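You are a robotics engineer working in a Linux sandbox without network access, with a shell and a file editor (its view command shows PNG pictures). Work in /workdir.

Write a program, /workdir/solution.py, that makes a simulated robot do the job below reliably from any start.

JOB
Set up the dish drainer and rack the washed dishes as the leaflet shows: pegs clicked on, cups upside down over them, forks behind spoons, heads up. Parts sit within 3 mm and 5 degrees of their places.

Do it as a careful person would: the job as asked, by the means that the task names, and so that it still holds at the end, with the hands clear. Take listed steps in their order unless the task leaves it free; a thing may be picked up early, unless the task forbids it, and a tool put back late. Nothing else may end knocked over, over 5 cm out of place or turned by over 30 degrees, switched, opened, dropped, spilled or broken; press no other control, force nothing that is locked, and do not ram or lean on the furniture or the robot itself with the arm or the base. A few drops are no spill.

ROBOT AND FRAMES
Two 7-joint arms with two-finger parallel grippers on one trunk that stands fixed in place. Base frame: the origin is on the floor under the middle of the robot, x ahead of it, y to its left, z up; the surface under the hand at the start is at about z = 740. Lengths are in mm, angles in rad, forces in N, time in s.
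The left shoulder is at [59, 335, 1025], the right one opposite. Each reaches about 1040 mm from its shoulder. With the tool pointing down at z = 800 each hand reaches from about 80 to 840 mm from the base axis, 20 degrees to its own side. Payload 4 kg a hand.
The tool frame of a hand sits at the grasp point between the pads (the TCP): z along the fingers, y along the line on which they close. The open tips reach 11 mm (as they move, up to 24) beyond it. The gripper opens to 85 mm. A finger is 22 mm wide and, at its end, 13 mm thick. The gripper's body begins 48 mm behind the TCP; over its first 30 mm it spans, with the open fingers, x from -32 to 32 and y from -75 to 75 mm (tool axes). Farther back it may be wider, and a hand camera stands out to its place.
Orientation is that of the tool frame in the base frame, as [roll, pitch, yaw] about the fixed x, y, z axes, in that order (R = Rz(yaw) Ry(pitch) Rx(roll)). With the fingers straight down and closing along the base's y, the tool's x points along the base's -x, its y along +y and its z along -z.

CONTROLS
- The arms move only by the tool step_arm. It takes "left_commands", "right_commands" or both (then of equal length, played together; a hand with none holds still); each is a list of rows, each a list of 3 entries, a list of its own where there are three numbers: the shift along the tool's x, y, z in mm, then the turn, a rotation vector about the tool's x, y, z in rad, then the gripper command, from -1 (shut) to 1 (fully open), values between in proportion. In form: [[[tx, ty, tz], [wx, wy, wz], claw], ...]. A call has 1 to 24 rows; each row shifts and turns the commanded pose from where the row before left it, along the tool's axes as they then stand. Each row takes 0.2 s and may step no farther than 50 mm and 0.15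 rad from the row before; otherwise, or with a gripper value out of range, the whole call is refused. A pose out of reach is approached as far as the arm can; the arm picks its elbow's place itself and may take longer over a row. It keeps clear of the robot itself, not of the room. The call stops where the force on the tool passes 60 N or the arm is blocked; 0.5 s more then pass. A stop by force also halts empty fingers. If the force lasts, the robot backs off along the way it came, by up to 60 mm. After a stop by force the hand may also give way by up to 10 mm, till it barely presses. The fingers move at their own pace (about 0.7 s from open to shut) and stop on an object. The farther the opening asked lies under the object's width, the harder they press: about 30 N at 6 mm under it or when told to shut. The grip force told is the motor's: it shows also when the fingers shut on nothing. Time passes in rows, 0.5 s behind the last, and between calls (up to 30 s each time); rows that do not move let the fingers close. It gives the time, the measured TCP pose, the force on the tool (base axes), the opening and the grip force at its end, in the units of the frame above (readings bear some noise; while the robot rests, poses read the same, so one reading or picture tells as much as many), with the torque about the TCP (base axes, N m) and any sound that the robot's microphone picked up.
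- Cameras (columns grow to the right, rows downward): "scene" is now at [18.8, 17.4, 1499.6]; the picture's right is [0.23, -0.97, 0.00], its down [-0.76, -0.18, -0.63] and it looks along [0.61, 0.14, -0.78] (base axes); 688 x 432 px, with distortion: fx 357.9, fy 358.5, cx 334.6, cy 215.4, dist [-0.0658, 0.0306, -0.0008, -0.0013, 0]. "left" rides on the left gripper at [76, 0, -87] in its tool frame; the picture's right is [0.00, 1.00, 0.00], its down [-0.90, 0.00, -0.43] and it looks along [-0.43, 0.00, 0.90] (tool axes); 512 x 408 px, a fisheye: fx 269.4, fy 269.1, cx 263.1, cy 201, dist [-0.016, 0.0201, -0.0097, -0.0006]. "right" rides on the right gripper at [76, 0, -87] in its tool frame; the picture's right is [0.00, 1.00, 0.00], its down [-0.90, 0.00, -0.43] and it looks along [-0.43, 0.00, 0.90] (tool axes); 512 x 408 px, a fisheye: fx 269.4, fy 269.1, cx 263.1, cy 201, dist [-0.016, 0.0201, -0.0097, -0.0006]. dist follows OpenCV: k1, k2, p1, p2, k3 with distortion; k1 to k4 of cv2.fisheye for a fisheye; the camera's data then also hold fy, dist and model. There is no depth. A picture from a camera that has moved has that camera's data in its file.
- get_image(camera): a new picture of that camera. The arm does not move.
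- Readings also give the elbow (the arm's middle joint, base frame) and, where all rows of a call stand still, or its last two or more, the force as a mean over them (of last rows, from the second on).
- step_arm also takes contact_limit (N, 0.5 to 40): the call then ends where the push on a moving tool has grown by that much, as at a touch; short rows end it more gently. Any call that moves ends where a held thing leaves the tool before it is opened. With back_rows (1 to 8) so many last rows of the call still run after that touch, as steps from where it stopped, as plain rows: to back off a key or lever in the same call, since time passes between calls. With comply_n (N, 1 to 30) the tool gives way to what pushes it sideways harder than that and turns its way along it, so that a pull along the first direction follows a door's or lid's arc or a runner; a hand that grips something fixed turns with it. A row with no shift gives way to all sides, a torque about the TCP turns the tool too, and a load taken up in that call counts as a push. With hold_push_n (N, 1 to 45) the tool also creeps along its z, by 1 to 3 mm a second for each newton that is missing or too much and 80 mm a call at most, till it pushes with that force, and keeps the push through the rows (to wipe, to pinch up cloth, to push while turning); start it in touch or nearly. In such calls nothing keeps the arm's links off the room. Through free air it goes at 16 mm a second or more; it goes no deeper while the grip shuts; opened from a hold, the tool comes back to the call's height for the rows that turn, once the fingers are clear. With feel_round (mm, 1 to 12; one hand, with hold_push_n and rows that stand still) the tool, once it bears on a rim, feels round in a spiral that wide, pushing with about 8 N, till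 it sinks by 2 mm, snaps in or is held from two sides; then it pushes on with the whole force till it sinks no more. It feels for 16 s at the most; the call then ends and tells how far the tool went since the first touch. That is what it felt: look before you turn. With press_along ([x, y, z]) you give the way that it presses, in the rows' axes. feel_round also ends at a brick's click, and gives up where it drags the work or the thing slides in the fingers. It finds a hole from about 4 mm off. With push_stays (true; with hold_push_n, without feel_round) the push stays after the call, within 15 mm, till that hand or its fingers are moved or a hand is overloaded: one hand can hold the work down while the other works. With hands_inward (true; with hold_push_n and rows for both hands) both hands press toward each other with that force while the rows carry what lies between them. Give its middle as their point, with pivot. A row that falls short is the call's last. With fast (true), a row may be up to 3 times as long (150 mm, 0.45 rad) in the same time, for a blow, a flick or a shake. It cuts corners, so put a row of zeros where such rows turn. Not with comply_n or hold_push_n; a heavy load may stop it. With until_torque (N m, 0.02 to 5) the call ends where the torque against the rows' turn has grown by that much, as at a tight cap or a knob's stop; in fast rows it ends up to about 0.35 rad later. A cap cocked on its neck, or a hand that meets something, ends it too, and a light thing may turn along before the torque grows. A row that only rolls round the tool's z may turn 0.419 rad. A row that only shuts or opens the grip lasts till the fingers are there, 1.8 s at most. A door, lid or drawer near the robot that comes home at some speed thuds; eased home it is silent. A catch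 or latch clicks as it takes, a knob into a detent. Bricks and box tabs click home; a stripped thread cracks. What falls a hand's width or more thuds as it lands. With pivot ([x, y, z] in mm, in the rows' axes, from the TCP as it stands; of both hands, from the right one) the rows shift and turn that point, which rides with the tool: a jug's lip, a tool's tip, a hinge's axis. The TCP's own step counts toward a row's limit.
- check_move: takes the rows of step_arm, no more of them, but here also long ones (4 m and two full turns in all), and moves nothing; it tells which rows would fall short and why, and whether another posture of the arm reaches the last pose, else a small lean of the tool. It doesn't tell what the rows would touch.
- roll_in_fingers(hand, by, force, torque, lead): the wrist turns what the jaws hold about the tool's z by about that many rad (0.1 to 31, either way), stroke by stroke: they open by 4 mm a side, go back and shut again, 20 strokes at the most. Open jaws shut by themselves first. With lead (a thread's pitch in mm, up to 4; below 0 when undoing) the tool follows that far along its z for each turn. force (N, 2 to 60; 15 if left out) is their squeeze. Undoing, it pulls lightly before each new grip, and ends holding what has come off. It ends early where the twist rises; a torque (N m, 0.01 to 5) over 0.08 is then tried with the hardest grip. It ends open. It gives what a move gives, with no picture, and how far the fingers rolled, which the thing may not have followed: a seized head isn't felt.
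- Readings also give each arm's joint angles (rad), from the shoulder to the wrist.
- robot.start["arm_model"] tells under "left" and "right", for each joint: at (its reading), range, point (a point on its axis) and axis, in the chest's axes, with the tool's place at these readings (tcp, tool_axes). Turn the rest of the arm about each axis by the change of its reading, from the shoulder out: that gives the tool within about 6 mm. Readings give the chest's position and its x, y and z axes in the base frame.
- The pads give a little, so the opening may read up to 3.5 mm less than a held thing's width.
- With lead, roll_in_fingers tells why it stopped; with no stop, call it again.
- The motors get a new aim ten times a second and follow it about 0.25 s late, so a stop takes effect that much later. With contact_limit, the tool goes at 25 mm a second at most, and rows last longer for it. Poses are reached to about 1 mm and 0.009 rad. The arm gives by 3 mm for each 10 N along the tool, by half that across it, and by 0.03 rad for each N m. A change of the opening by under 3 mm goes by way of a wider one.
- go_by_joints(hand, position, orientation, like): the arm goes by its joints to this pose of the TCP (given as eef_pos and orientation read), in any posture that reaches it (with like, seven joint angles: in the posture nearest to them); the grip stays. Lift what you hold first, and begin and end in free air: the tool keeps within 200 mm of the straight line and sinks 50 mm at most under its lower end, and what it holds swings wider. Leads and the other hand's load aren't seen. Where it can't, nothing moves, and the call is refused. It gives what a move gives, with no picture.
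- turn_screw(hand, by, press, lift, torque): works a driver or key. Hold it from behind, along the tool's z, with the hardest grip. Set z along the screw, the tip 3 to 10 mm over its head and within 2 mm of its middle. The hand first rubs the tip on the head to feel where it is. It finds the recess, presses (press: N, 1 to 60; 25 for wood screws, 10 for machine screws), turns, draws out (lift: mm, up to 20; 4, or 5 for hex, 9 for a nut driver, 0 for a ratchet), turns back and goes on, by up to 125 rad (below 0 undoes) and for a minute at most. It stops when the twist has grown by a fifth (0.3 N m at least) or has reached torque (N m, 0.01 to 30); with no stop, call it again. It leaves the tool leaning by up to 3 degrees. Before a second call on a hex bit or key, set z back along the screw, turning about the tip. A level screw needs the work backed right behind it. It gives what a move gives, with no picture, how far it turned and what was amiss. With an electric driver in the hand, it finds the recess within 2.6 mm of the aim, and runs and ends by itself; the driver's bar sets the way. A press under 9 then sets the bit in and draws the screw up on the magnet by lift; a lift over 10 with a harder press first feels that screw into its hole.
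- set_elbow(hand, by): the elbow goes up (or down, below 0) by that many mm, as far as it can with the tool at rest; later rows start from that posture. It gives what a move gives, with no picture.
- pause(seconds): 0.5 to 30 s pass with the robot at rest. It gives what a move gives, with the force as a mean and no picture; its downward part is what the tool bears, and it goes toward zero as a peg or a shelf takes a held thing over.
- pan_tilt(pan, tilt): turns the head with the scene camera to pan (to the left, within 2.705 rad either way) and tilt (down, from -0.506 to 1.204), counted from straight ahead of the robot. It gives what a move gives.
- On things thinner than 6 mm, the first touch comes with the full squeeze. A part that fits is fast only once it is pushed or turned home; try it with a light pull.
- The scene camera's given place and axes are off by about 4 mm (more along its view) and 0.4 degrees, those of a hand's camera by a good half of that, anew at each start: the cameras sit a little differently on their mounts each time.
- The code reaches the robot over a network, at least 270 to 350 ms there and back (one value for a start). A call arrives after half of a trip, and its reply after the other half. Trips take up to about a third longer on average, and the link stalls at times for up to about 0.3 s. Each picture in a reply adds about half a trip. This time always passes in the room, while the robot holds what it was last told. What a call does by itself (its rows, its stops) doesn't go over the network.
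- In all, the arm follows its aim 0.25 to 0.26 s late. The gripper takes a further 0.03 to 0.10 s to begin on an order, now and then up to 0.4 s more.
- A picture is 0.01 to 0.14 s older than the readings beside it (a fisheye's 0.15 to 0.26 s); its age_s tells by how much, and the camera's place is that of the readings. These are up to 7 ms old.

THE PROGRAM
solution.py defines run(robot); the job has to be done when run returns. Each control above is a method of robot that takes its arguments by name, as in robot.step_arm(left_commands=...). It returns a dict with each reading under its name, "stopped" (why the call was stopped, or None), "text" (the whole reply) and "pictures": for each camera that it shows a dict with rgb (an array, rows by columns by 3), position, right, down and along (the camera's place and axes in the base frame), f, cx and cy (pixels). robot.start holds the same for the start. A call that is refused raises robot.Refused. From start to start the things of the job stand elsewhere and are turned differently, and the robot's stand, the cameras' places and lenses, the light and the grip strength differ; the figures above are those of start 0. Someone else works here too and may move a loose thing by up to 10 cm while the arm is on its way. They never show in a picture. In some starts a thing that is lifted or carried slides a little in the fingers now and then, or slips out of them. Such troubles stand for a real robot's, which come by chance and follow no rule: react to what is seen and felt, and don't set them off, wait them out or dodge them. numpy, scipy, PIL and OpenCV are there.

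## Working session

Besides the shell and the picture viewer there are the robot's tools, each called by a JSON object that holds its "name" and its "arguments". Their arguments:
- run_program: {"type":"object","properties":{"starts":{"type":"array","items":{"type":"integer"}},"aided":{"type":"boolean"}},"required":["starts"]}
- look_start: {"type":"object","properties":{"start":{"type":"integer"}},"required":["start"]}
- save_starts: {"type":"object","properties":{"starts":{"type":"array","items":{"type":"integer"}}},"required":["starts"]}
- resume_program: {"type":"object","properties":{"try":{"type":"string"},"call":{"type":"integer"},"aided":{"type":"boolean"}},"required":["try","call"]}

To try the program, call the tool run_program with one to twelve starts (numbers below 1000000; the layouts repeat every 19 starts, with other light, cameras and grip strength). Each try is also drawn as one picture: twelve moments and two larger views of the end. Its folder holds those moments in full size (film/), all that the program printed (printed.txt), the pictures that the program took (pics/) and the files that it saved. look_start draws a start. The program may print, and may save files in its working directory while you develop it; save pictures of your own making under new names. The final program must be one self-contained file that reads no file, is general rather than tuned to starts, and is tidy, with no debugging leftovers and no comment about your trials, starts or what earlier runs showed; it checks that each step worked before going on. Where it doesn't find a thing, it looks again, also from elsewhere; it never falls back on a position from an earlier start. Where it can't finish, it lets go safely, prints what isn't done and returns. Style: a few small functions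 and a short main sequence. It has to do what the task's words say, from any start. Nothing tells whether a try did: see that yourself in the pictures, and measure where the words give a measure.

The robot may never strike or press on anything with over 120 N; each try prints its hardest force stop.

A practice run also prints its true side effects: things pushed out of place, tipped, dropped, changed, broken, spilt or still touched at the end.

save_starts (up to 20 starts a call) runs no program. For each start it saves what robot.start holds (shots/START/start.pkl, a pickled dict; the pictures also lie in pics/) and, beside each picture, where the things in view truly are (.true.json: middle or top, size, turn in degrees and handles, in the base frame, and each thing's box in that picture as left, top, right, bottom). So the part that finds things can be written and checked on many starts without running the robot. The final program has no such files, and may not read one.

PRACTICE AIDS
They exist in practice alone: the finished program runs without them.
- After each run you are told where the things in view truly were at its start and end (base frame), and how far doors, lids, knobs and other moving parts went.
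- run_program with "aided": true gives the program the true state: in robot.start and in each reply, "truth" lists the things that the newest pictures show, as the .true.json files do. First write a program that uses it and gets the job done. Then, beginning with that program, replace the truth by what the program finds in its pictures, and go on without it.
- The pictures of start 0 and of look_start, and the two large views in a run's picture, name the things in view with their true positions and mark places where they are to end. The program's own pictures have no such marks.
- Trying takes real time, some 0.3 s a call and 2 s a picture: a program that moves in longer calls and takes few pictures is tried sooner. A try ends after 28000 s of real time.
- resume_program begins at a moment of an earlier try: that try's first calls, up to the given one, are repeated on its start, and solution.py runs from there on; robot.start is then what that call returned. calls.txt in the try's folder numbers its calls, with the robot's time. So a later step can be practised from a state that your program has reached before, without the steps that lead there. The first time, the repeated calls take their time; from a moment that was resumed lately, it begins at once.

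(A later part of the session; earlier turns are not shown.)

```bash
cd /workdir; cat src/c_vision.py
```

```text
# ---------------------------------------------------------------- seeing

PLANAR = np.array([1, 1, 0, 0, 0, 1])
CUBE = 4.0
WORK_AREA = np.mgrid[150:1101:20, -700:801:20, 740:741].reshape(3, -1).T.astype(float)


def sample(image, pixels):
    pixels = np.asarray(pixels, np.float32)
    return cv2.remap(image, pixels[..., 0], pixels[..., 1], cv2.INTER_LINEAR, borderMode=cv2.BORDER_REPLICATE)


def camera_pose(data):
    return np.r_[np.transpose([data['right'], data['down'], data['along'], data['position']]), [[0, 0, 0, 1]]]


class Picture:
    """A camera's picture with its pose; hand is the (shape, pose) of the gripper that blocks its view."""

    def __init__(self, data, pose, hand=None):
        self.data, self.pose, self.hand = data, pose, hand
        self.size = np.array(data['rgb'].shape[1::-1])
        rgb = cv2.GaussianBlur(data['rgb'].astype(np.float32), (0, 0), 0.7) + 4
        red, green, blue = rgb.transpose(2, 0, 1)
        light = rgb.mean(2)
        warm, yellow = np.log(red / blue), np.log(green / np.sqrt(red * blue))
        wood = self.wood_colour(np.dstack([warm, yellow, light]))
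        self.cool, self.yellow, self.light = wood[0] - warm, yellow - wood[1], light / wood[2]
        self.level = cv2.GaussianBlur(light, (0, 0), 3) + 20
        whiteness = np.maximum(np.minimum(red, blue), 0.65 * wood[2])
        self.channels = np.dstack([light, light * self.cool, light * self.yellow.clip(-0.01), whiteness])

    def wood_colour(self, colours):
        pixels = self.project(WORK_AREA[(np.abs(WORK_AREA[:, :2] - (620, 50)) < (300, 480)).all(1)])
        seen = sample(colours, pixels[self.inside(pixels)][None])[0] if self.inside(pixels).any() else colours[0]
        wood = seen[(seen[:, 0] > 0.4) & (seen[:, 2] > 40)]
        return np.median(wood, axis=0) if len(wood) > 15 else np.array([0.58, 0.05, 110])

    @property
    def eye(self):
        return self.pose[:3, 3]

    def project(self, points, pose=None):
        x, y, z = np.moveaxis(moved(inv(self.pose if pose is None else pose), points), -1, 0)
        k = self.data['dist']
        if self.data['model'] == 'fisheye':
            radius = np.hypot(x, y) + 1e-9
            angle = np.arctan2(radius, z)
            scale = angle * np.polyval([k[3], k[2], k[1], k[0], 1], np.minimum(angle * angle, 1.7)) / radius
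            u, v = x * scale, y * scale
        else:
            x, y = x / np.maximum(z, 1), y / np.maximum(z, 1)
            square = np.minimum(x * x + y * y, 2.5)
            scale = np.polyval([k[4], k[1], k[0], 1], square)
            u = x * scale + 2 * k[2] * x * y + k[3] * (square + 2 * x * x)
            v = y * scale + 2 * k[3] * x * y + k[2] * (square + 2 * y * y)
        return np.stack([u * self.data['f'] + self.data['cx'], v * self.data['fy'] + self.data['cy']], -1)

    def point_at(self, pixel, near):
        """The point at the height of near that shows at the pixel."""
        point = np.array(near, float)
        for _ in range(3):
            at, *steps = self.project(point + [[0, 0, 0], [1, 0, 0], [0, 1, 0]])
            point[:2] += np.linalg.lstsq((steps - at).T, pixel - at, rcond=None)[0]
        return point

    def inside(self, pixels, border=4):
        within = ((pixels > border) & (pixels < self.size - 1 - border)).all(-1)
        if self.data['model'] == 'fisheye':
            within &= norm(pixels - (self.data['cx'], self.data['cy']), axis=-1) < 0.98 * self.data['f']
        return within

    def pixel_size(self, point):
        return norm(point - self.eye) / self.data['f']

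    def colour_map(self, colour):
        """How well each pixel, from 0 to 1, has the colour of a kind of thing."""
        if colour == 'beech':
            return ramp(self.yellow, 0.006, 0.022)
        foreign = ramp(self.cool, 0.12, 0.3)
        grey = ramp(self.cool, 0.6, 0.65) * ramp(-self.light, -1.6, -1.35)
        return {'foreign': foreign,
                'grey': grey * ramp(-self.cool, -0.9, -0.8) * ramp(self.light, 0.3, 0.5),
                'pale': foreign * (1 - grey) * ramp(self.light, 0.4, 0.6) * ramp(-self.cool, -0.9, -0.75),
                'white': foreign * ramp(self.light, 1.0, 1.4),
                'blue': np.maximum(ramp(self.cool, 0.75, 0.9), 0.8 * foreign * ramp(-self.light, -1.0, -0.8))
                * ramp(self.light, 0.25, 0.4)}[colour]

    @functools.lru_cache(maxsize=4)
    def contrast(self, colour):
        """The channels in which the edges of a thing of that colour stand out."""
        return self.channels * np.float32({'beech': [1, 0.7, 9, 0], 'white': [0, 0, 0, 1.3]}.get(colour, [0.7, 1, 0, 0]))

    @functools.lru_cache(maxsize=4)
    def gradients(self, colour):
        smooth = cv2.GaussianBlur(self.contrast(colour), (0, 0), 1.2)
        dy, dx = (part / self.level[..., None] for part in np.gradient(smooth, axis=(0, 1)))
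        return np.dstack([(dx * dx).sum(2), 2 * (dx * dy).sum(2), (dy * dy).sum(2)])

    def edginess(self, points, normals, colour):
        """For each row of points: how well they lie on edges that run across the normals."""
        tensor, (nx, ny) = sample(self.gradients(colour), self.project(points)), normals.T
        slope = np.sqrt((tensor * np.c_[nx * nx, nx * ny, ny * ny]).sum(2).clip(0))
        return (slope / (slope + 0.06)).mean(1)

    def silhouette(self, shape, pose):
        mask = np.zeros(self.size[::-1], np.uint8)
        corners = moved(pose, shape.corners)
        pixels = np.c_[self.project(corners).clip(-2000, 2000) * 16, (corners - self.eye) @ self.pose[:3, 2]].astype(np.int32)
        for solid in np.split(pixels, np.cumsum([len(solid) for solid in shape.solids])[:-1]):
            if solid[:, 2].min() > 0:
                cv2.fillConvexPoly(mask, cv2.convexHull(solid[:, :2].copy()), 1, shift=4)
        return mask

    def outline(self, shape, pose, others=(), spacing=2.5):
        """The model's edge points in view, their normals in the picture, and the share that is in view."""
        size = self.pixel_size(moved(pose, shape.middle))
        points, directions = shape.edges(moved(inv(pose), self.eye), spacing * size)
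        if shape is CUP.shape and pose[2, 2] > 0.9:  # its lower wall mirrors the table and has no edge
            points, directions = points[points[:, 2] > 40], directions[points[:, 2] > 40]
        points, directions = moved(pose, points), directions @ pose[:3, :3].T
        pixels = self.project(points)
        shown = self.inside(pixels)
        for other, where in [(thing.kind.shape, thing.pose) for thing in others]:
            towards, to_other = moved(pose, shape.middle) - self.eye, moved(where, other.middle) - self.eye
            nearest = towards * np.clip(to_other @ towards / (towards @ towards), 0, 1)
            if norm(to_other - nearest) < other.radius + shape.radius:
                shown &= ~other.hides(moved(inv(where), points), moved(inv(where), self.eye), -0.4)
        if self.hand:
            shown &= ~self.hand[0].hides(moved(inv(self.hand[1]), points), moved(inv(self.hand[1]), self.eye), 1.5)
        tangents = self.project(points + directions) - pixels
        shown &= norm(tangents, axis=1) * size > 0.2
        normals = tangents[:, ::-1] * (1, -1) / (norm(tangents, axis=1, keepdims=True) + 1e-9)
        return points[shown], normals[shown], shown.mean() if len(shown) else 0.0

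    def nearest_edges(self, pixels, normals, colour, reach):
        """How far along its normal each pixel lies from an edge, and how distinct that edge is."""
        steps = np.arange(-reach - 1, reach + 1.1, 0.5)
        profile = sample(self.contrast(colour), pixels[:, None] + steps[:, None] * normals[:, None])
        slope = norm(profile[:, 2:] - profile[:, :-2], axis=2) / sample(self.level, pixels[:, None])
        left, centre, right = slope[:, :-2], slope[:, 1:-1], slope[:, 2:]
        merit = np.sqrt(centre) * ((centre >= left) & (centre >= right)) * np.exp(-(steps[2:-2] / reach) ** 2)
        best = np.arange(len(pixels)), merit.argmax(1)
        fine = 0.25 * (left - right)[best] / np.minimum((left + right - 2 * centre)[best], -1e-6)
        return steps[2:-2][best[1]] + fine.clip(-0.5, 0.5), ramp(centre[best], 0.025, 0.07) * (merit[best] > 0)


@dataclass
class Fit:
    pose: np.ndarray
    match: float
    in_view: float


def nudged(pose, frame, vector):
    return frame @ twist(vector) @ inv(frame) @ pose


def search(picture, kind, start, frame, spans, others):
    """The pose on a grid around start (spans along and about the frame's axes) that lies best on edges."""
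    points, normals, _ = picture.outline(kind.shape, start, others, 4)
    if len(points) < 8:
        return start
    keep = np.linspace(0, len(points) - 1, min(len(points), 140)).astype(int)
    local = moved(inv(frame), points[keep])
    step = 1.6 * picture.pixel_size(points.mean(0))
    steps = np.r_[[step] * 3, [np.degrees(step / norm(local, axis=1).mean())] * 3]
    axes = [np.linspace(-span, span, 2 * int(min(span / size + 0.6, 14)) + 1) if span > size / 2 else [0.0]
            for span, size in zip(spans, steps)]
    offsets = np.array(list(itertools.product(*axes[:3])))
    best = -1, None
    for angles in itertools.product(*axes[3:]):
        places = moved(frame, moved(turn(*angles), local) + offsets[:, None])
        distance = norm(np.c_[offsets, np.tile(angles, (len(offsets), 1))] / np.maximum(spans, 1e-6), axis=1)
        scores = picture.edginess(places, normals[keep], kind.colour) - 0.015 * distance ** 2
        if scores.max() > best[0]:
            best = scores.max(), np.r_[offsets[scores.argmax()], angles]
    return nudged(start, frame, best[1])


def edge_misses(picture, kind, points, normals, frame, reach):
    """The points' distances from edges, how distinct these are, and how the distances change as the frame moves."""
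    pixels = picture.project(points)
    rates = [((picture.project(moved(nudged(np.eye(4), frame, 0.1 * axis), points)) - pixels) * normals).sum(1) * 10
             for axis in np.eye(6)]
    return *picture.nearest_edges(pixels, normals, kind.colour, reach), np.transpose(rates)


def refine(pictures, kind, pose, frame, slack, others):
    """Pulls the model onto the nearest edges; slack tells how freely it moves in each of the frame's axes."""
    total, stiffness = np.zeros(6), 1 / np.maximum(slack, 1e-4) ** 2
    for reach in (4, 3, 2, 2, 1.5, 1.5):
        outlines = [picture.outline(kind.shape, pose, others) for picture in pictures]
        misses = [edge_misses(picture, kind, points, normals, frame, reach)
                  for picture, (points, normals, _) in zip(pictures, outlines) if len(points) >= 8]
        if not misses:
            return Fit(pose, 0.0, 0.0)
        offsets, strength, rates = map(np.concatenate, zip(*misses))
        step = np.zeros(6)
        for _ in range(4):
            weights = min(1, 20 * len(misses) / len(rates)) * strength / (1 + ((offsets - rates @ step) / (0.3 * reach)) ** 2)
            step = np.linalg.solve(rates.T * weights @ rates + np.diag(stiffness),
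                                   rates.T * weights @ offsets - stiffness * total)
        total += step
        pose = nudged(pose, frame, step)
    match = (strength * ramp(-np.abs(offsets), -1.5, -0.8)).mean()
    return Fit(pose, match, np.mean([in_view for _, _, in_view in outlines]))


def track(picture, kind, pose, frame, spans, others):
    """Fits a thing that is expected at the pose, but may have moved within the spans."""
    stayed = refine([picture], kind, pose, frame, spans / 40, others)
    start = search(picture, kind, pose, frame, spans * (spans > 1), others)
    slid = refine([picture], kind, start, frame, spans / 3, others)
    return slid if slid.match * min(slid.in_view / max(stayed.in_view, 0.01), 1) > stayed.match + 0.12 else stayed


def is_round(kind, pose):
    return kind in TURNED and abs(pose[2, 2]) > 0.95


def fit_standing(picture, kind, start, others, reach=12, angle=5):
    """Fits a thing that rests on a level surface."""
    frame = shift(*moved(start, kind.shape.middle))
    spans = PLANAR * np.repeat([reach, 0 if is_round(kind, start) else angle], 3)
    return refine([picture], kind, search(picture, kind, start, frame, spans, others), frame, spans, others)


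def best_reading(picture, kind, pose, others, reach, angle):
    """The best fit, and its kind, for a standing thing. From afar a fork looks like a spoon, and a cup alike both ways up."""
    readings = [(other, pose) for other in CUTLERY] if kind in CUTLERY else [(kind, pose)]
    if kind is CUP and is_round(kind, pose):
        readings.append((kind, pose @ CUP_OVER))
    fits = [(fit_standing(picture, kind, pose, others, reach, angle), kind) for kind, pose in readings]
    return max(fits, key=lambda item: item[0].match)


def blobs(picture, kind, stances, wanted, unwanted):
    """Poses at which the kind's silhouette covers wanted pixels, with few unwanted ones round it."""
    found = []
    for (stance, headings), (x, y) in itertools.product(stances, WORK_AREA[(WORK_AREA[:, :2] % 120 < 20).all(1), :2]):
        middle = moved(stance, kind.shape.middle)
        centre = np.array([x, y, TABLE]) + middle
        half = int(min(80 / picture.pixel_size(centre), 150))
        u, v = picture.project(centre).round().astype(int)
        window = wanted[max(v - half, 0):max(v + half, 0), max(u - half, 0):max(u + half, 0)]
        if window.sum() * picture.pixel_size(centre) ** 2 < 0.3 * kind.shape.radius ** 2:
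            continue
        for yaw in np.arange(*headings, np.clip(900 // kind.shape.radius, 6, 20)):
            pose = shift(*centre) @ turn(z=yaw) @ shift(*-middle) @ stance
            scores = cover_scores(picture.silhouette(kind.shape, pose), wanted, unwanted, half)
            peaks = (scores > 0.3) & (scores == cv2.dilate(scores, np.ones((5, 5))))
            found += [(scores[row, column], pose, centre, (column - half, row - half))
                      for row, column in zip(*np.nonzero(peaks))]
    for _, pose, centre, offset in sorted(found, key=lambda item: -item[0]):
        yield shift(*(picture.point_at(picture.project(centre) + offset, centre) - centre)) @ pose


def cover_scores(mask, wanted, unwanted, half=0):
    """How well the mask covers a blob, for all shifts by up to half pixels."""
    around = cv2.dilate(mask, np.ones((7, 7), np.uint8))
    u, v, width, height = cv2.boundingRect(around)
    if mask.sum() < 12:
        return np.zeros((2 * half + 1, 2 * half + 1), np.float32)
    scores = 0
    for image, kernel, sign in ((wanted, mask, 1), (unwanted, around - mask, -1)):
        kernel = kernel[v:v + height, u:u + width].astype(np.float32)
        patch = cv2.getRectSubPix(image, (width + 2 * half, height + 2 * half), (u + (width - 1) / 2, v + (height - 1) / 2))
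        scores = scores + sign * cv2.matchTemplate(patch, kernel / max(kernel.sum(), 1), cv2.TM_CCORR)
    return scores


def overlap(first, second):
    points = moved(inv(first.pose) @ second.pose, second.kind.shape.skin)
    return first.kind.shape.distance(points) < -3.5 and not (first.kind is HOLDER and second.kind in CUTLERY)


def missing(group, things):
    return sum(kind.count for kind in group) - sum(thing.kind in group for thing in things)


def find_things(picture, kinds, things, mishaps=False):
    """Adds to things those of the kinds that are missing from it and show in the picture."""
    for group in kinds:
        colour = group[0].colour
        wanted = picture.colour_map(colour)
        unwanted = picture.colour_map(colour if colour == 'beech' else 'foreign')

        def explain(thing):
            unexplained = 1 - cv2.dilate(picture.silhouette(thing.kind.shape, thing.pose), np.ones((3, 3)))
            unwanted[:] *= unexplained
            if thing.kind is not DRAINER:
                wanted[:] *= unexplained
            elif colour == 'blue':
                wanted[:] *= np.maximum(unexplained, picture.cool > 0.8)

        if not missing(group, things):
            continue
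        for thing in things:
            explain(thing)
        lead, tried = group[0], []
        for pose in blobs(picture, lead, lead.stances + lead.mishaps * mishaps, wanted, unwanted):
            if not missing(group, things) or len(tried) > 12 * len(group):
                break
            if any(gap(pose, old)[0] < 12 and gap(pose, old)[1] < 20 for old in tried):
                continue
            if cover_scores(picture.silhouette(lead.shape, pose), wanted, unwanted).item() < 0.3:
                continue
            tried.append(pose)
            fit, kind = best_reading(picture, lead, pose, things, 8, 6)
            thing = Thing(kind, fit.pose)
            if fit.match > 0.5 and fit.in_view > 0.4 and not any(overlap(old, thing) for old in things):
                things.append(thing)
                explain(thing)


def coloured_space(pictures, kind, things, origin):
    """For a block of cubes over the table: how well each shows the kind's colour in all pictures.
    Known things, and patches too broad for the kind, count neither for nor against it."""
    points = np.moveaxis(np.mgrid[:100, :100, :40], 0, -1) * CUBE + origin
    space = np.ones(points.shape[:3])
    bodies = [(thing.kind.shape, thing.pose) for thing in things
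              if thing.kind is not DRAINER and (thing.kind is not REST or kind is RACK)]
    for picture in pictures:
        image = picture.colour_map(kind.colour)
        breadth = int((np.median(kind.shape.high - kind.shape.low) + 20) * 1.3 / picture.pixel_size(points[50, 50, 0]))
        unknown = cv2.morphologyEx(np.uint8(image > 0.4), cv2.MORPH_OPEN, np.ones((breadth | 1, breadth | 1)))
        for shape, pose in bodies + [picture.hand]:
            unknown |= picture.silhouette(shape, pose)
        image[cv2.dilate(unknown, np.ones((3, 3))) > 0] = 0.3
        pixels = picture.project(points).reshape(100, -1, 2)
        shown = np.where(picture.inside(pixels), sample(cv2.GaussianBlur(image, (0, 0), 1.2), pixels), 0.3)
        space *= 0.1 + 0.9 * shown.reshape(space.shape)
    return space ** (1.5 / len(pictures))


def climb(poses, points, score, sizes):
    """Moves each pose at random, by steps of the given sizes, wherever that raises the score of its points."""
    random, middle = np.random.default_rng(0), points.mean(0)
    radius, best = norm(points - middle, axis=1).mean(), np.full(len(poses), -np.inf)
    for size in np.r_[0, sizes]:
        trials, steps = poses.copy(), size * random.normal(size=(2, len(poses), 3))
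        trials[:, :3, :3] = Rotation.from_rotvec(steps[0] / radius).as_matrix() @ poses[:, :3, :3]
        trials[:, :3, 3] += (poses - trials)[:, :3, :3] @ middle + steps[1]
        scores = score(points @ trials[:, :3, :3].transpose(0, 2, 1) + trials[:, None, :3, 3])
        poses, best = np.where((scores > best)[:, None, None], trials, poses), np.maximum(scores, best)
    return poses[np.argsort(-best)]


def random_turns(kind, count, random):
    """Rotations for a thing that has fallen: most of them near a stance, with any heading, the others any way."""
    stances = random.choice([stance[:3, :3] for stance, _ in kind.stances + kind.mishaps], count)
    tilts = random.normal(size=(count, 3)) * random.choice([0.1, 0.25, 2], (count, 1))
    return spin(2, random.uniform(0, 2 * np.pi, count)) @ Rotation.from_rotvec(tilts).as_matrix() @ stances


def rough_poses(pictures, kind, point, things):
    """Different poses round the point in which the kind just fills a space that has its colour."""
    origin, shape = np.array([point[0] - 50 * CUBE, point[1] - 50 * CUBE, TABLE]), kind.shape
    space, random = coloured_space(pictures, kind, things, origin), np.random.default_rng(0)
    floored, around = np.pad(space, [(0, 0), (0, 0), (1, 0)]), random.uniform(shape.low - 9, shape.high + 9, (9000, 3))
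    points = np.r_[random.choice(shape.skin, 100), random.choice(around[np.abs(shape.distances(around) - 7) < 2], 100)]
    weights = np.repeat([0.01, -0.008], 100)

    def filling(places):
        index = ((places - origin) / CUBE + (0.5, 0.5, 1.5)).astype(int).clip(0, np.array(floored.shape) - 1)
        hover = np.abs(places[:, :100, 2].min(1) - TABLE)
        return floored[index[..., 0], index[..., 1], index[..., 2]] @ weights - 0.002 * hover

    odds = (space - gaussian_filter(space, shape.radius / 3 / CUBE, mode='nearest')).clip(0) ** 3
    odds = (odds * np.exp(-np.arange(40) * CUBE / shape.radius)).ravel() + 1e-9
    seeds = origin + CUBE * np.transpose(np.unravel_index(random.choice(space.size, 15000, p=odds / odds.sum()), space.shape))
    poses = np.tile(np.eye(4), (len(seeds), 1, 1))
    poses[:, :3, :3] = random_turns(kind, len(seeds), random)
    poses[:, :3, 3] = seeds - np.einsum('nij,nj->ni', poses[:, :3, :3], random.choice(shape.skin, len(seeds)))
    poses = climb(climb(poses, points, filling, [])[:400], points, filling, np.geomspace(shape.radius / 8, 0.7, 200))
    found, ends = [], np.outer([shape.low[2], shape.high[2]], (0, 0, 1))
    for pose in poses:
        if not any(norm(moved(pose, ends) - moved(old, ends), axis=1).max() < 8 + shape.radius / 10 and
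                   (kind in TURNED + CUTLERY or abs(pose[:3, 1] @ old[:3, 1]) > 0.9) for old in found):
            found.append(pose)
            yield pose


def settled(kind, pose, leeway=2):
    """The pose rolled level (or on edge) about the thing's own axis, and put exactly into a stance that it is nearly in."""
    if kind in TURNED or kind in CUTLERY and abs(pose[2, 2]) < 0.8:
        roll = np.degrees(np.arctan2(-pose[2, 1], -pose[2, 0]))
        pose = pose @ turn(z=roll + 90 * (kind in CUTLERY and abs(roll % 180 - 90) < 20))
    middle = shift(*kind.shape.middle)
    for stance, _ in kind.stances + kind.mishaps:
        guess = turn(z=heading(pose) - heading(stance)) @ stance
        guess = shift(*(pose @ middle - guess @ middle)[:2, 3], TABLE) @ guess
        distance, angle = gap(guess @ middle, pose @ middle)
        if distance < leeway and angle < 2 * leeway:
            return guess
    return pose


def fit_freely(pictures, kind, pose, others):
    """Fits a thing in all its six freedoms to pictures from several sides."""
    pose = settled(kind, pose)
    views = [(picture, *picture.outline(kind.shape, pose, others, 7)[:2]) for picture in pictures]
    views = [view for view in views if len(view[1]) > 4]

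    def edginess(places):
        parts = np.split(places, np.cumsum([len(points) for _, points, _ in views]), axis=1)
        return sum(picture.edginess(part, normals, kind.colour) for (picture, _, normals), part in zip(views, parts))

    if len(views) < 2:
        return Fit(pose, 0.0, 0.0)
    points = moved(inv(pose), np.concatenate([points for _, points, _ in views]))
    pose = settled(kind, climb(np.tile(pose, (30, 1, 1)), points, edginess, np.geomspace(3, 0.5, 40))[0])
    return refine(pictures, kind, pose, shift(*moved(pose, kind.shape.middle)), np.full(6, 10), others)


def variants(kind, pose):
    """Poses that a fit may be a misreading of: in a stance near it, end for end, rolled over or slid along."""
    middle = shift(*kind.shape.middle)
    changes = [turn(x=180), shift(z=8), shift(z=-8)] + [turn(z=90)] * (kind in CUTLERY)
    return [settled(kind, pose, 10)] + [pose @ middle @ change @ inv(middle) for change in changes]


def find_fallen(pictures, kinds, point, things):
    """The thing of one of the kinds that rests round the point in whatever way, or None."""
    poses, found = itertools.islice(rough_poses(pictures, kinds[0], point, things), 10), []
    for count in (2, 1, 0):
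        for pose, kind in itertools.product(poses, kinds):
            fit = fit_freely(pictures, kind, pose, things)
            if fit.in_view > 0.3 and -4.5 < clearance([(kind.shape, settled(kind, fit.pose))], things) < 5:
                found.append((fit.match * fit.in_view ** 0.3, fit, kind))
        found.sort(key=lambda item: -item[0])
        poses = [pose for _, fit, kind in found[:count] for pose in variants(kind, fit.pose)]
    return next((Thing(kind, settled(kind, fit.pose), grain=1.0, fallen=True) for _, fit, kind in found if fit.match > 0.6), None)


def find_leaflet(picture, drainer):
    """The leaflet stands behind the drainer."""
    start = shift(*drainer.pose[:3, 3]) @ shift(210, 40)
    start = search(picture, LEAFLET, start, start, PLANAR * np.repeat([95, 18], 3), [])
    return fit_standing(picture, LEAFLET, start, [], 12, 3)


def stud_spot(picture, point):
    """The middle of the bright stud top that shows near the point, or None."""
    pixel, half = picture.project(point), int(9 / picture.pixel_size(point)) + 2
    for _ in range(2):
        if not picture.inside(pixel, half + 1):
            return None
        u, v = np.mgrid[-half:half + 1, -half:half + 1] + pixel.round().astype(int)[:, None, None]
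        patch = picture.data['rgb'][v, u].mean(2)
        floor = np.median(patch)
        if patch.max() < 1.35 * floor:
            return None
        weights = ramp((patch - floor) / (patch.max() - floor), 0.5, 0.8)
        pixel = np.array([np.average(u, weights=weights), np.average(v, weights=weights)])
    return pixel if patch.min() > 0.45 * floor else None


def stud_spots(picture, drainer):
    """Pairs of a stud's top in the drainer's frame and its pixel."""
    pose = fit_standing(picture, DRAINER, drainer.pose, [], 25, 3).pose
    tops = [np.array([x, y, STUD_TOP]) for x, y in STUDS]
    spots = [(top, stud_spot(picture, moved(pose, top))) for top in tops]
    return [(top, pixel) for top, pixel in spots if pixel is not None]
```

```bash
cd /workdir; cat src/d_arm.py src/e_plan.py
```

```text
# ---------------------------------------------------------------- the arms

UPPER_ARM, FOREARM, HAND = 420.8, 314.4, 309.5
JOINT_LOW = np.array([-3.05, -2.19, -3.05, 0.04, -3.05, -2.04, -3.05])
JOINT_HIGH = np.array([3.05, 2.19, 3.05, 2.53, 3.05, 2.04, 3.05])
DOWN = turn(x=180)


def hand_pose(point, azimuth, lean):
    """Fingers down at the point, leaning towards the azimuth, with the camera on that side."""
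    return shift(*point) @ turn(z=azimuth) @ turn(y=-lean) @ DOWN


class Arm:
    def __init__(self, robot, side):
        self.robot, self.side = robot, side
        self.outward = 1 if side == 'left' else -1
        self.signs = np.array([-1, 1, 1, 1, 1, 1, 1] if side == 'left' else [1, 1, -1, 1, -1, 1, -1])
        self.shoulder = np.array(robot.start['chest position']) + (60, 330 * self.outward, 0)
        self.bias = np.zeros(3)
        self.claw, self.clicked = 1.0, False
        self.load = self.held = self.grasp = None
        self.read(robot.start)
        self.camera = inv(self.pose) @ camera_pose(robot.start['pictures'][side])

    def read(self, reply):
        self.pose = shift(*(reply[f'{self.side}_eef_pos'] + self.bias))
        self.pose[:3, :3] = Rotation.from_euler('xyz', reply[f'{self.side}_orientation']).as_matrix()
        self.joints = np.array(reply[f'{self.side}_joint angles'])
        self.opening = reply[f'{self.side}_opening']
        self.force = np.array(reply[f'{self.side}_wrist_force'])
        if self.load:
            self.load.pose = self.pose @ self.held
        return reply

    @property
    def shape(self):
        return hand_shape(int(np.clip(round(self.opening), 0, 85)))

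    def tool_pose(self, joints):
        a = joints * self.signs
        upper = spin(2, a[0]) @ spin(1, a[1]) @ spin(2, a[2])
        fore = upper @ spin(1, a[3])
        pose = np.eye(4)
        pose[:3, :3] = fore @ spin(2, a[4]) @ spin(1, a[5]) @ spin(2, a[6] + np.pi)
        pose[:3, 3] = self.shoulder + UPPER_ARM * upper[:, 2] + FOREARM * fore[:, 2] + HAND * pose[:3, 2]
        return pose

    def postures(self, pose):
        """Joint angles for the pose, for several places of the elbow and both of the wrist, and their strain."""
        swivel = np.radians(np.arange(-75, 76, 15))
        wrist = pose[:3, 3] - HAND * pose[:3, 2] - self.shoulder
        reach = norm(wrist)
        along = wrist / reach
        up = np.array([0, 0, 1]) - along[2] * along
        aside = (np.outer(np.cos(swivel), up) + np.outer(np.sin(swivel), np.cross(along, up))) / norm(up)
        cosine = np.clip((UPPER_ARM ** 2 + reach ** 2 - FOREARM ** 2) / (2 * UPPER_ARM * reach), -1, 1)
        elbow = cosine * along + np.sqrt(1 - cosine ** 2) * aside
        a = np.zeros((len(swivel), 7))
        a[:, 0], a[:, 1] = np.arctan2(elbow[:, 1], elbow[:, 0]), np.arccos(elbow[:, 2].clip(-1, 1))
        axes = spin(2, a[:, 0]) @ spin(1, a[:, 1])
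        fore = np.einsum('nji,nj->ni', axes, wrist - UPPER_ARM * elbow)
        a[:, 2], a[:, 3] = np.arctan2(fore[:, 1], fore[:, 0]), np.arctan2(norm(fore[:, :2], axis=1), fore[:, 2])
        rest = (axes @ spin(2, a[:, 2]) @ spin(1, a[:, 3])).transpose(0, 2, 1) @ pose[:3, :3]
        a[:, 4], a[:, 5] = np.arctan2(rest[:, 1, 2], rest[:, 0, 2]), np.arccos(rest[:, 2, 2].clip(-1, 1))
        a[:, 6] = np.arctan2(-rest[:, 2, 1], rest[:, 2, 0])
        flipped = a * (1, 1, 1, 1, 1, -1, 1) - np.pi * np.sign(a) * (0, 0, 0, 0, 1, 0, 1)
        joints = np.r_[a, flipped] * self.signs
        margin = np.minimum(joints - JOINT_LOW, JOINT_HIGH - joints)
        strain = (np.tile(swivel, 2) ** 2 + 3 * (ramp(-margin / (.6, .4, .6, .45, .8, .5, .9), -1, 0) ** 2).sum(1)
                  + 4 * ramp(-joints[:, 3], -0.9, -0.2) ** 2 + 2 * ramp(-np.abs(joints[:, 5]), -0.45, 0) ** 2
                  + 2 * ramp(-self.outward * np.arctan2(wrist[1], wrist[0]), 0.5, 1.5))
        return joints, np.where((margin > (.1, .1, .1, .06, .2, .1, .2)).all(1) & (joints[:, 3] > 0.25), strain, np.inf)

    def posture(self, poses, near=None, weight=0.1):
        """The easiest joint angles at the first pose from which the others are reached too, and their strain."""
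        options = [self.postures(pose) for pose in poses]
        joints = options[0][0]
        strain = np.max([strain + 100 * (np.abs(other - joints).max(1) > 2) for other, strain in options], axis=0)
        near = self.joints if near is None else near
        strain = strain + weight * np.abs(joints - near).sum(1) + 2.5 * (joints[:, 5] * near[5] < 0)
        return joints[strain.argmin()], strain.min() if strain.min() < 100 else np.inf

    def step(self, rows, **options):
        reply = self.read(self.robot.step_arm(**{f'{self.side}_commands': rows}, **options))
        self.clicked |= 'snap' in reply['text']
        return reply

    @property
    def still(self):
        return [[0, 0, 0], [0, 0, 0], self.claw]

    def wait(self, count=1):
        self.step([self.still] * count)

    def glide(self, target, stride=30.0, touch=None):
        """Goes straight to the target; tells whether it was stopped on the way."""
        while True:
            total = untwist(inv(self.pose) @ target)
            count = int(max(norm(total[:3]) / stride, norm(total[3:]) / 6)) + 1
            rows = [[(turn(*-total[3:] * i / count)[:3, :3] @ total[:3] / count).tolist(),
                     np.radians(total[3:] / count).tolist(), self.claw] for i in range(count)]
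            rows.append(self.still)
            stopped = self.step(rows[:24], **({'contact_limit': touch} if touch else {}))['stopped']
            if stopped or len(rows) <= 25:
                return bool(stopped)

    def go(self, target, stride=30.0, within=2.5, touch=None):
        """Goes straight to the target through free air."""
        for attempt in range(3):
            if self.glide(between(self.pose, target, 0.7) if attempt else target, stride, touch):
                raise Trouble(f'the {self.side} hand was stopped on its way')
            distance, angle = gap(self.pose, target)
            if distance < within and angle < 1:
                return
        if distance > 4 or angle > 2:
            raise Trouble(f'the {self.side} hand fell short')

    def swing(self, pose, joints, splits=3):
        """Goes to the pose by the joints; where the robot finds no way, in shorter parts, and these straight at last."""
        angles = Rotation.from_matrix(pose[:3, :3]).as_euler('xyz')
        try:
            reply = self.robot.go_by_joints(hand=self.side, position=(pose[:3, 3] - self.bias).tolist(),
                                            orientation=angles.tolist(), like=joints.tolist())
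        except self.robot.Refused:
            if not splits:
                return self.go(pose)
            halfway = (self.joints + joints) / 2
            self.swing(self.tool_pose(halfway), halfway, splits - 1)
            return self.swing(pose, joints, splits - 1)
        if self.read(reply)['stopped']:
            raise Trouble(f'the {self.side} arm was stopped: {reply["stopped"]}')

    def jaws(self, opening):
        self.claw = float(np.clip(opening / 42.5 - 1, -1, 1))
        self.wait()

    def open_for(self, grasp):
        self.grasp = grasp
        self.jaws(grasp.opening)

    def look(self):
        data = self.robot.get_image(camera=self.side)['pictures'][self.side]
        return Picture(data, self.pose @ self.camera, (self.shape, self.pose))


# ---------------------------------------------------------------- planning

BACK_OFF = 45.0
OVERHEAD = 90.0


def clearance(bodies, things, limit=40.0):
    """The least distance of the bodies, each a (shape, pose), from the table and the things."""
    points = np.concatenate([moved(pose, shape.skin) for shape, pose in bodies])
    least = min(limit, points[:, 2].min() - TABLE)
    for thing in things:
        near = ((points - thing.middle) ** 2).sum(1) < (thing.kind.shape.radius + max(least, 0)) ** 2
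        if near.any():
            least = min(least, thing.kind.shape.distance(moved(inv(thing.pose), points[near]), max(least, 0.1)))
    return least


def bodies_at(arm, pose):
    return [(arm.shape, pose)] + ([(arm.load.kind.shape, pose @ arm.held)] if arm.load else [])


def height_of(bodies):
    return min(moved(pose, shape.corners)[:, 2].min() for shape, pose in bodies) - TABLE


def raised(arm, pose, height, give=None):
    """The pose higher up, and nearer to the shoulder (by give at most) where the arm's reach asks for that."""
    wrist = moved(pose, (0, 0, -HAND)) + (0, 0, height) - arm.shoulder
    spread = norm(wrist[:2])
    inward = np.clip(spread - np.sqrt(max(690 ** 2 - wrist[2] ** 2, 0)), 0, give or 0.7 * max(height - 40, 0))
    return shift(*-wrist[:2] / spread * inward, height) @ pose


def is_clear(arm, start, end, things):
    """Whether the straight way is free, or at least not tighter than its start."""
    distance, angle = gap(start, end)
    length, done = distance + 4 * angle, 0.0
    room = clearance(bodies_at(arm, start), things)
    least = min(room, 8) - 2
    while done < length and room > least:
        done = min(done + max(room, 5), length)
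        room = clearance(bodies_at(arm, between(start, end, done / length)), things)
    return room > least


def route(arm, target, joints, things):
    """Free poses over the hand and over the target, between which the arm can swing by its joints."""
    @functools.cache
    def escape(end, height, inward):
        pose, near = (target, joints) if end else (arm.pose, arm.joints)
        towards = (arm.shoulder - pose[:3, 3])[:2]
        top = shift(*towards / norm(towards) * inward) @ raised(arm, pose, height)
        top_joints, strain = arm.posture([top], near, 3)
        if (strain < np.inf and height_of(bodies_at(arm, top)) > OVERHEAD - 1
                and clearance(bodies_at(arm, top), things) > 25 and is_clear(arm, pose, top, things)):
            return top, top_joints if end or height or inward else arm.joints

    def free(first, last):
        for share in np.linspace(0, 1, int(np.abs(last - first).max() / 0.1) + 3)[1:-1]:
            bodies, margin = bodies_at(arm, arm.tool_pose(first + share * (last - first))), 25 * np.sin(np.pi * share)
            if height_of(bodies) < OVERHEAD - 10 or clearance(bodies, things, 50) < 20 + margin:
                return False
        return True

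    offsets = list(itertools.product((0, 30, 60, 100, 150, 220), (0, 70, 160)))
    for first, last in sorted(itertools.product(offsets, repeat=2), key=lambda pair: sum(pair[0] + pair[1])):
        rise, fall = escape(0, *first), escape(1, *last)
        if rise and fall and free(rise[1], fall[1]):
            return rise[0], *fall
    raise Trouble(f'no free way for the {arm.side} arm')


def travel(arm, target, things, near=None):
    """Takes the hand, with what it holds, over the things to the target, in a posture near the given one."""
    things = [thing for thing in things if thing is not arm.load]
    joints, strain = arm.posture([target]) if near is None else arm.posture([target], near, 3)
    if strain == np.inf:
        raise Trouble(f"out of the {arm.side} arm's reach")
    distance, angle = gap(arm.pose, target)
    if distance < 100 and angle < 25 and np.abs(joints - arm.joints).max() < 0.7:
        if is_clear(arm, arm.pose, target, things) or is_clear(arm, target, arm.pose, things):
            return arm.go(target)
    rise, fall, fall_joints = route(arm, target, joints, things)
    if gap(arm.pose, rise)[0] > 1:
        arm.go(rise, within=6)
    arm.swing(fall, fall_joints)
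    if gap(fall, target)[0] > 1:
        arm.go(target)


@dataclass(eq=False)
class Grasp:
    """The tool's pose on a thing, the thing's width there, and the openings before and after holding it.
    settling is how the tool's pose on the thing changes as the fingers squeeze."""
    pose: np.ndarray
    width: float
    opening: float
    release: float
    cost: float = 0.0
    settling: np.ndarray = field(default_factory=shift)

    @property
    def taking(self):
        return hand_shape(self.opening, self.width)

    @property
    def leaving(self):
        return hand_shape(self.release, self.width)


def pinch(frame, inset, width, opening, release, cost=0.0):
    """A grasp with the finger tips inset mm beyond the origin of the frame."""
    return Grasp(frame @ shift(z=inset - finger_tip(width)), width, opening, release, cost)


def rim_pinch(lean, side, cost=0.0):
    """A grasp on a plate's rim, which turns in the fingers till it lies flat on the pads."""
    before, after = (hand_pose((-58, 0, 19), 0, angle) @ turn(z=side) for angle in (lean, 61.5))
    return replace(pinch(before, 5, 4, 15, 12, cost), settling=after @ shift(z=-5.5) @ inv(before))


def usual_grasps(kind):
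    if kind is RACK:
        return [pinch(hand_pose((-32, 0, 58), 0, lean), 14, 69, 82, 78, abs(lean - 20) / 60) for lean in (10, 20, 30, 40)]
    if kind is HOLDER:
        outside = [pinch(hand_pose((0, -lean / 3, 62), 90, lean), 14, 58, 80, 68, abs(lean) / 40)
                   for lean in (-30, -15, 0, 15, 30, 45, 55)]
        dividers = [pinch(hand_pose((-13.75, 0, 78), 0, lean) @ shift(x=11 - 10.5 * np.cos(np.radians(lean))),
                          10.5 * np.sin(np.radians(lean)), 38, 54, 50, 3) for lean in (35, 45)]
        return outside + dividers
    if kind is PEG:
        return [pinch(hand_pose((0, 0, 36), 0, lean), 13, 14.5, 32, 26, abs(lean) / 20) for lean in (0, 15, 30)]
    if kind is PLATE:
        return [rim_pinch(50, side) for side in (90, -90)]
    if kind is CUP:
        base = [pinch(turn(x=180) @ hand_pose((0, 0, -16), 0, lean), 13, 51, 74, 63, abs(lean - 20) / 30)
                for lean in (0, 15, 30, 45)]
        return base + [pinch(hand_pose((0, 0, 58), 0, lean), 12, 57, 78, 74, lean / 30) for lean in (0, 20)]
    return [pinch(hand_pose((depth, 0, 90), 0, lean), 0, 11.4, 28, 18, abs(lean - 70) / 10 + 2 - depth)
            for lean in (65, 70, 75) for depth in (1.5, -1.5)]


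def awkward_grasps(kind):
    """More grasps, for things that have fallen over or lie close to others."""
    if kind is RACK:
        return [pinch(hand_pose((-32, 0, 58), 0, lean), 14, 69, 82, 78, 3) for lean in (-20, -5, 55, 70)]
    if kind is HOLDER:
        return [pinch(hand_pose((0, -37, 50), 90, lean), 14, 58, 80, 68, 3) for lean in (70, 90)]
    if kind is PEG:
        return [pinch(hand_pose((0, 0, z), 0, lean), inset, 14.5, 28, 24, 3 - inset / 4)
                for z, lean, inset in ((36, 45, 6), (32, 62, 0.5), (32, 72, 2), (32, 95, 5))]
    if kind is PLATE:
        return [rim_pinch(lean, 90, 3) for lean in (42, 60)]
    if kind is CUP:
        return [pinch(turn(x=180) @ hand_pose((0, 0, -20), 0, 60), 10, 51, 70, 63, 3),
                pinch(hand_pose((0, 0, 58), 0, 85), 12, 57, 78, 74, 3)]
    return [pinch(hand_pose((depth, 0, z), 0, lean), 0, 11.4, 20, 17, 4)
            for z, lean, depth in ((90, 75, -0.5), (90, 60, -2.5), (90, 90, 2), (65, 90, 2), (40, 90, 2), (15, 90, 2))]


@functools.lru_cache(maxsize=None)
def grasps_of(kind, awkward):
    grasps = usual_grasps(kind) + awkward * awkward_grasps(kind)
    return grasps + [replace(grasp, pose=grasp.pose @ turn(z=180), cost=grasp.cost + 3) for grasp in awkward * grasps]


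def symmetries(kind):
    return [turn(z=angle) for angle in range(0, 360, 15 if kind in TURNED else 180)]


@dataclass
class Hold:
    """A way to have the hand at a thing: its pose, the joints there and the cost."""
    pose: np.ndarray = None
    joints: np.ndarray = None
    cost: float = np.inf


def best_hold(arm, kind, pose, grip, hand, things, lift=70.0, least=0.5):
    """The easiest way to have the hand at grip on a thing at the pose, in reach and clear, also backed off or raised."""
    options = []
    if kind in CUTLERY:
        things = [thing for thing in things if not (thing.placed and thing.kind in CUTLERY)]
    for tool in [pose @ symmetry @ grip for symmetry in symmetries(kind)]:
        wrist = moved(tool, (0, 0, -HAND))
        if norm(wrist - arm.shoulder) < UPPER_ARM + FOREARM and wrist[2] > TABLE + 90:
            path = [tool, tool @ shift(z=-BACK_OFF), raised(arm, tool, lift)]
            options.append((Hold(tool, *arm.posture(path, weight=0.02)), path))
    best = Hold()
    for hold, path in sorted(options, key=lambda option: option[0].cost):
        if hold.cost >= best.cost:
            break
        room = 20.0
        for tool in [path[0]] + [between(path[0], end, share) for end in path[1:] for share in (0.3, 0.6, 1)]:
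            room = min(room, clearance([(hand, tool)], things, room))
            if room < least:
                break
        else:
            hold.cost += 16 / (room + 2) - 16 / 22
            best = min(best, hold, key=lambda option: option.cost)
    return best


@dataclass
class Plan:
    """An arm takes a thing with a grasp. It sets it down at a stop, or hands it over there, or goes to the goal."""
    cost: float = np.inf
    thing: Thing = None
    arm: Arm = None
    grasp: Grasp = None
    stop: np.ndarray = None
    taker: tuple = None


def hand_as_thing(shape, pose):
    return Thing(Kind('hand', 0, '', shape, []), pose)


def costs_at(ways, kind, pose, things, taking):
    """The cost of each way, an (arm, grasp), to take or to leave a thing at the pose; hopeless ways are left out."""
    costs = {(arm, grasp): best_hold(arm, kind, pose, grasp.pose, grasp.taking if taking else grasp.leaving, things).cost
             + grasp.cost / 2 for arm, grasp in ways}
    return dict(sorted(((way, cost) for way, cost in costs.items() if cost < np.inf), key=lambda item: item[1]))


def direct_plan(thing, picks, puts):
    return min([Plan(picks[way] + puts[way], thing, *way) for way in picks if way in puts] + [Plan()],
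               key=lambda plan: plan.cost)


def handover_plan(thing, picks, puts, things, spot):
    """One hand holds the thing level over the spot, and the other takes it from there."""
    best = Plan()
    for (giver, first), (taker, second) in itertools.product(list(picks)[:5], list(puts)[:8]):
        if giver is taker or first.pose[:3, 2] @ second.pose[:3, 2] > 0.1:
            continue
        for height in (200, 260, 320):
            cost = picks[giver, first] + puts[taker, second] + 4 + height / 150
            stop = shift(*spot[:2], TABLE + height) @ turn(x=90 * taker.outward * np.sign(second.pose[2, 2]))
            give = best_hold(giver, thing.kind, stop, first.pose, first.leaving, things, 0, 15) if cost < best.cost else Hold()
            if give.cost < np.inf:
                others = things + [hand_as_thing(first.leaving, give.pose)]
                cost += (give.cost + best_hold(taker, thing.kind, stop, second.pose, second.taking, others, 0).cost) / 3
                best = min(best, Plan(cost, thing, giver, first, stop, (taker, second)), key=lambda plan: plan.cost)
    return best


def free_stands(scene, thing, near):
    """Free poses to let the thing go in, spot by spot: where its like stood at first, then on the table near a point."""
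    kind, others = thing.kind, scene.others(thing)
    stances = [(shift(z=4) @ FLAT, FULL_TURN)] if kind in CUTLERY else kind.stances + kind.mishaps
    homes = ([home.pose] for home in sorted(scene.homes, key=lambda home: norm(home.middle - near))
             if home.kind in group_of(kind))
    spots = ([shift(*spot) @ turn(z=yaw) @ stance for stance, headings in stances for yaw in range(*headings, 45)]
             for spot in sorted(scene.spots, key=lambda spot: norm(spot - near)))
    for poses in itertools.chain(homes, spots):
        if free := [pose for pose in poses if clearance([(kind.shape, shift(z=17) @ pose)], others, 17) > 15]:
            yield free


def stopover_plan(scene, thing, picks, puts):
    """Sets the thing down on a free spot, from where it can be taken to the goal."""
    best, kind, things = Plan(), thing.kind, scene.others(thing)
    for stops in itertools.islice(free_stands(scene, thing, (thing.middle + (1040, 0, 1480)) / 3), 40 if picks else 0):
        for stop in stops:
            leave = costs_at(list(picks)[:4], kind, stop, things, False)
            take = costs_at(list(puts)[:6], kind, stop, things, True) if leave else {}
            if take:
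                first, second = direct_plan(thing, picks, leave), direct_plan(thing, take, puts)
                plan = Plan(first.cost + second.cost + 3, thing, first.arm, first.grasp, stop)
                best = min(best, plan, key=lambda option: option.cost)
        if best.cost < np.inf:
            break
    return best


def plan_for(scene, candidates, goal):
    """The easiest way to get one of the candidates to the goal; harder ways are only weighed if need be."""
    kind, spot = candidates[0].kind, moved(scene.the(DRAINER).pose, (-170, 0, 0)) * (1, 0.5, 1)

    def rounds():
        for awkward in (False, True):
            ways = list(itertools.product(scene.arms, grasps_of(kind, awkward)))
            puts = costs_at(ways, kind, goal, scene.others(*candidates), False)
            starts = [(thing, costs_at(ways, kind, thing.pose, scene.others(thing), True)) for thing in candidates]
            yield [direct_plan(thing, picks, puts) for thing, picks in starts], 9 + 3 * awkward
            yield [handover_plan(thing, picks, puts, scene.others(thing), spot) for thing, picks in starts], 14
        yield [stopover_plan(scene, thing, picks, puts) for thing, picks in starts], np.inf

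    best = Plan()
    for plans, good_enough in rounds():
        best = min([best] + plans, key=lambda plan: plan.cost)
        if best.cost < good_enough:
            return best
    return None
```

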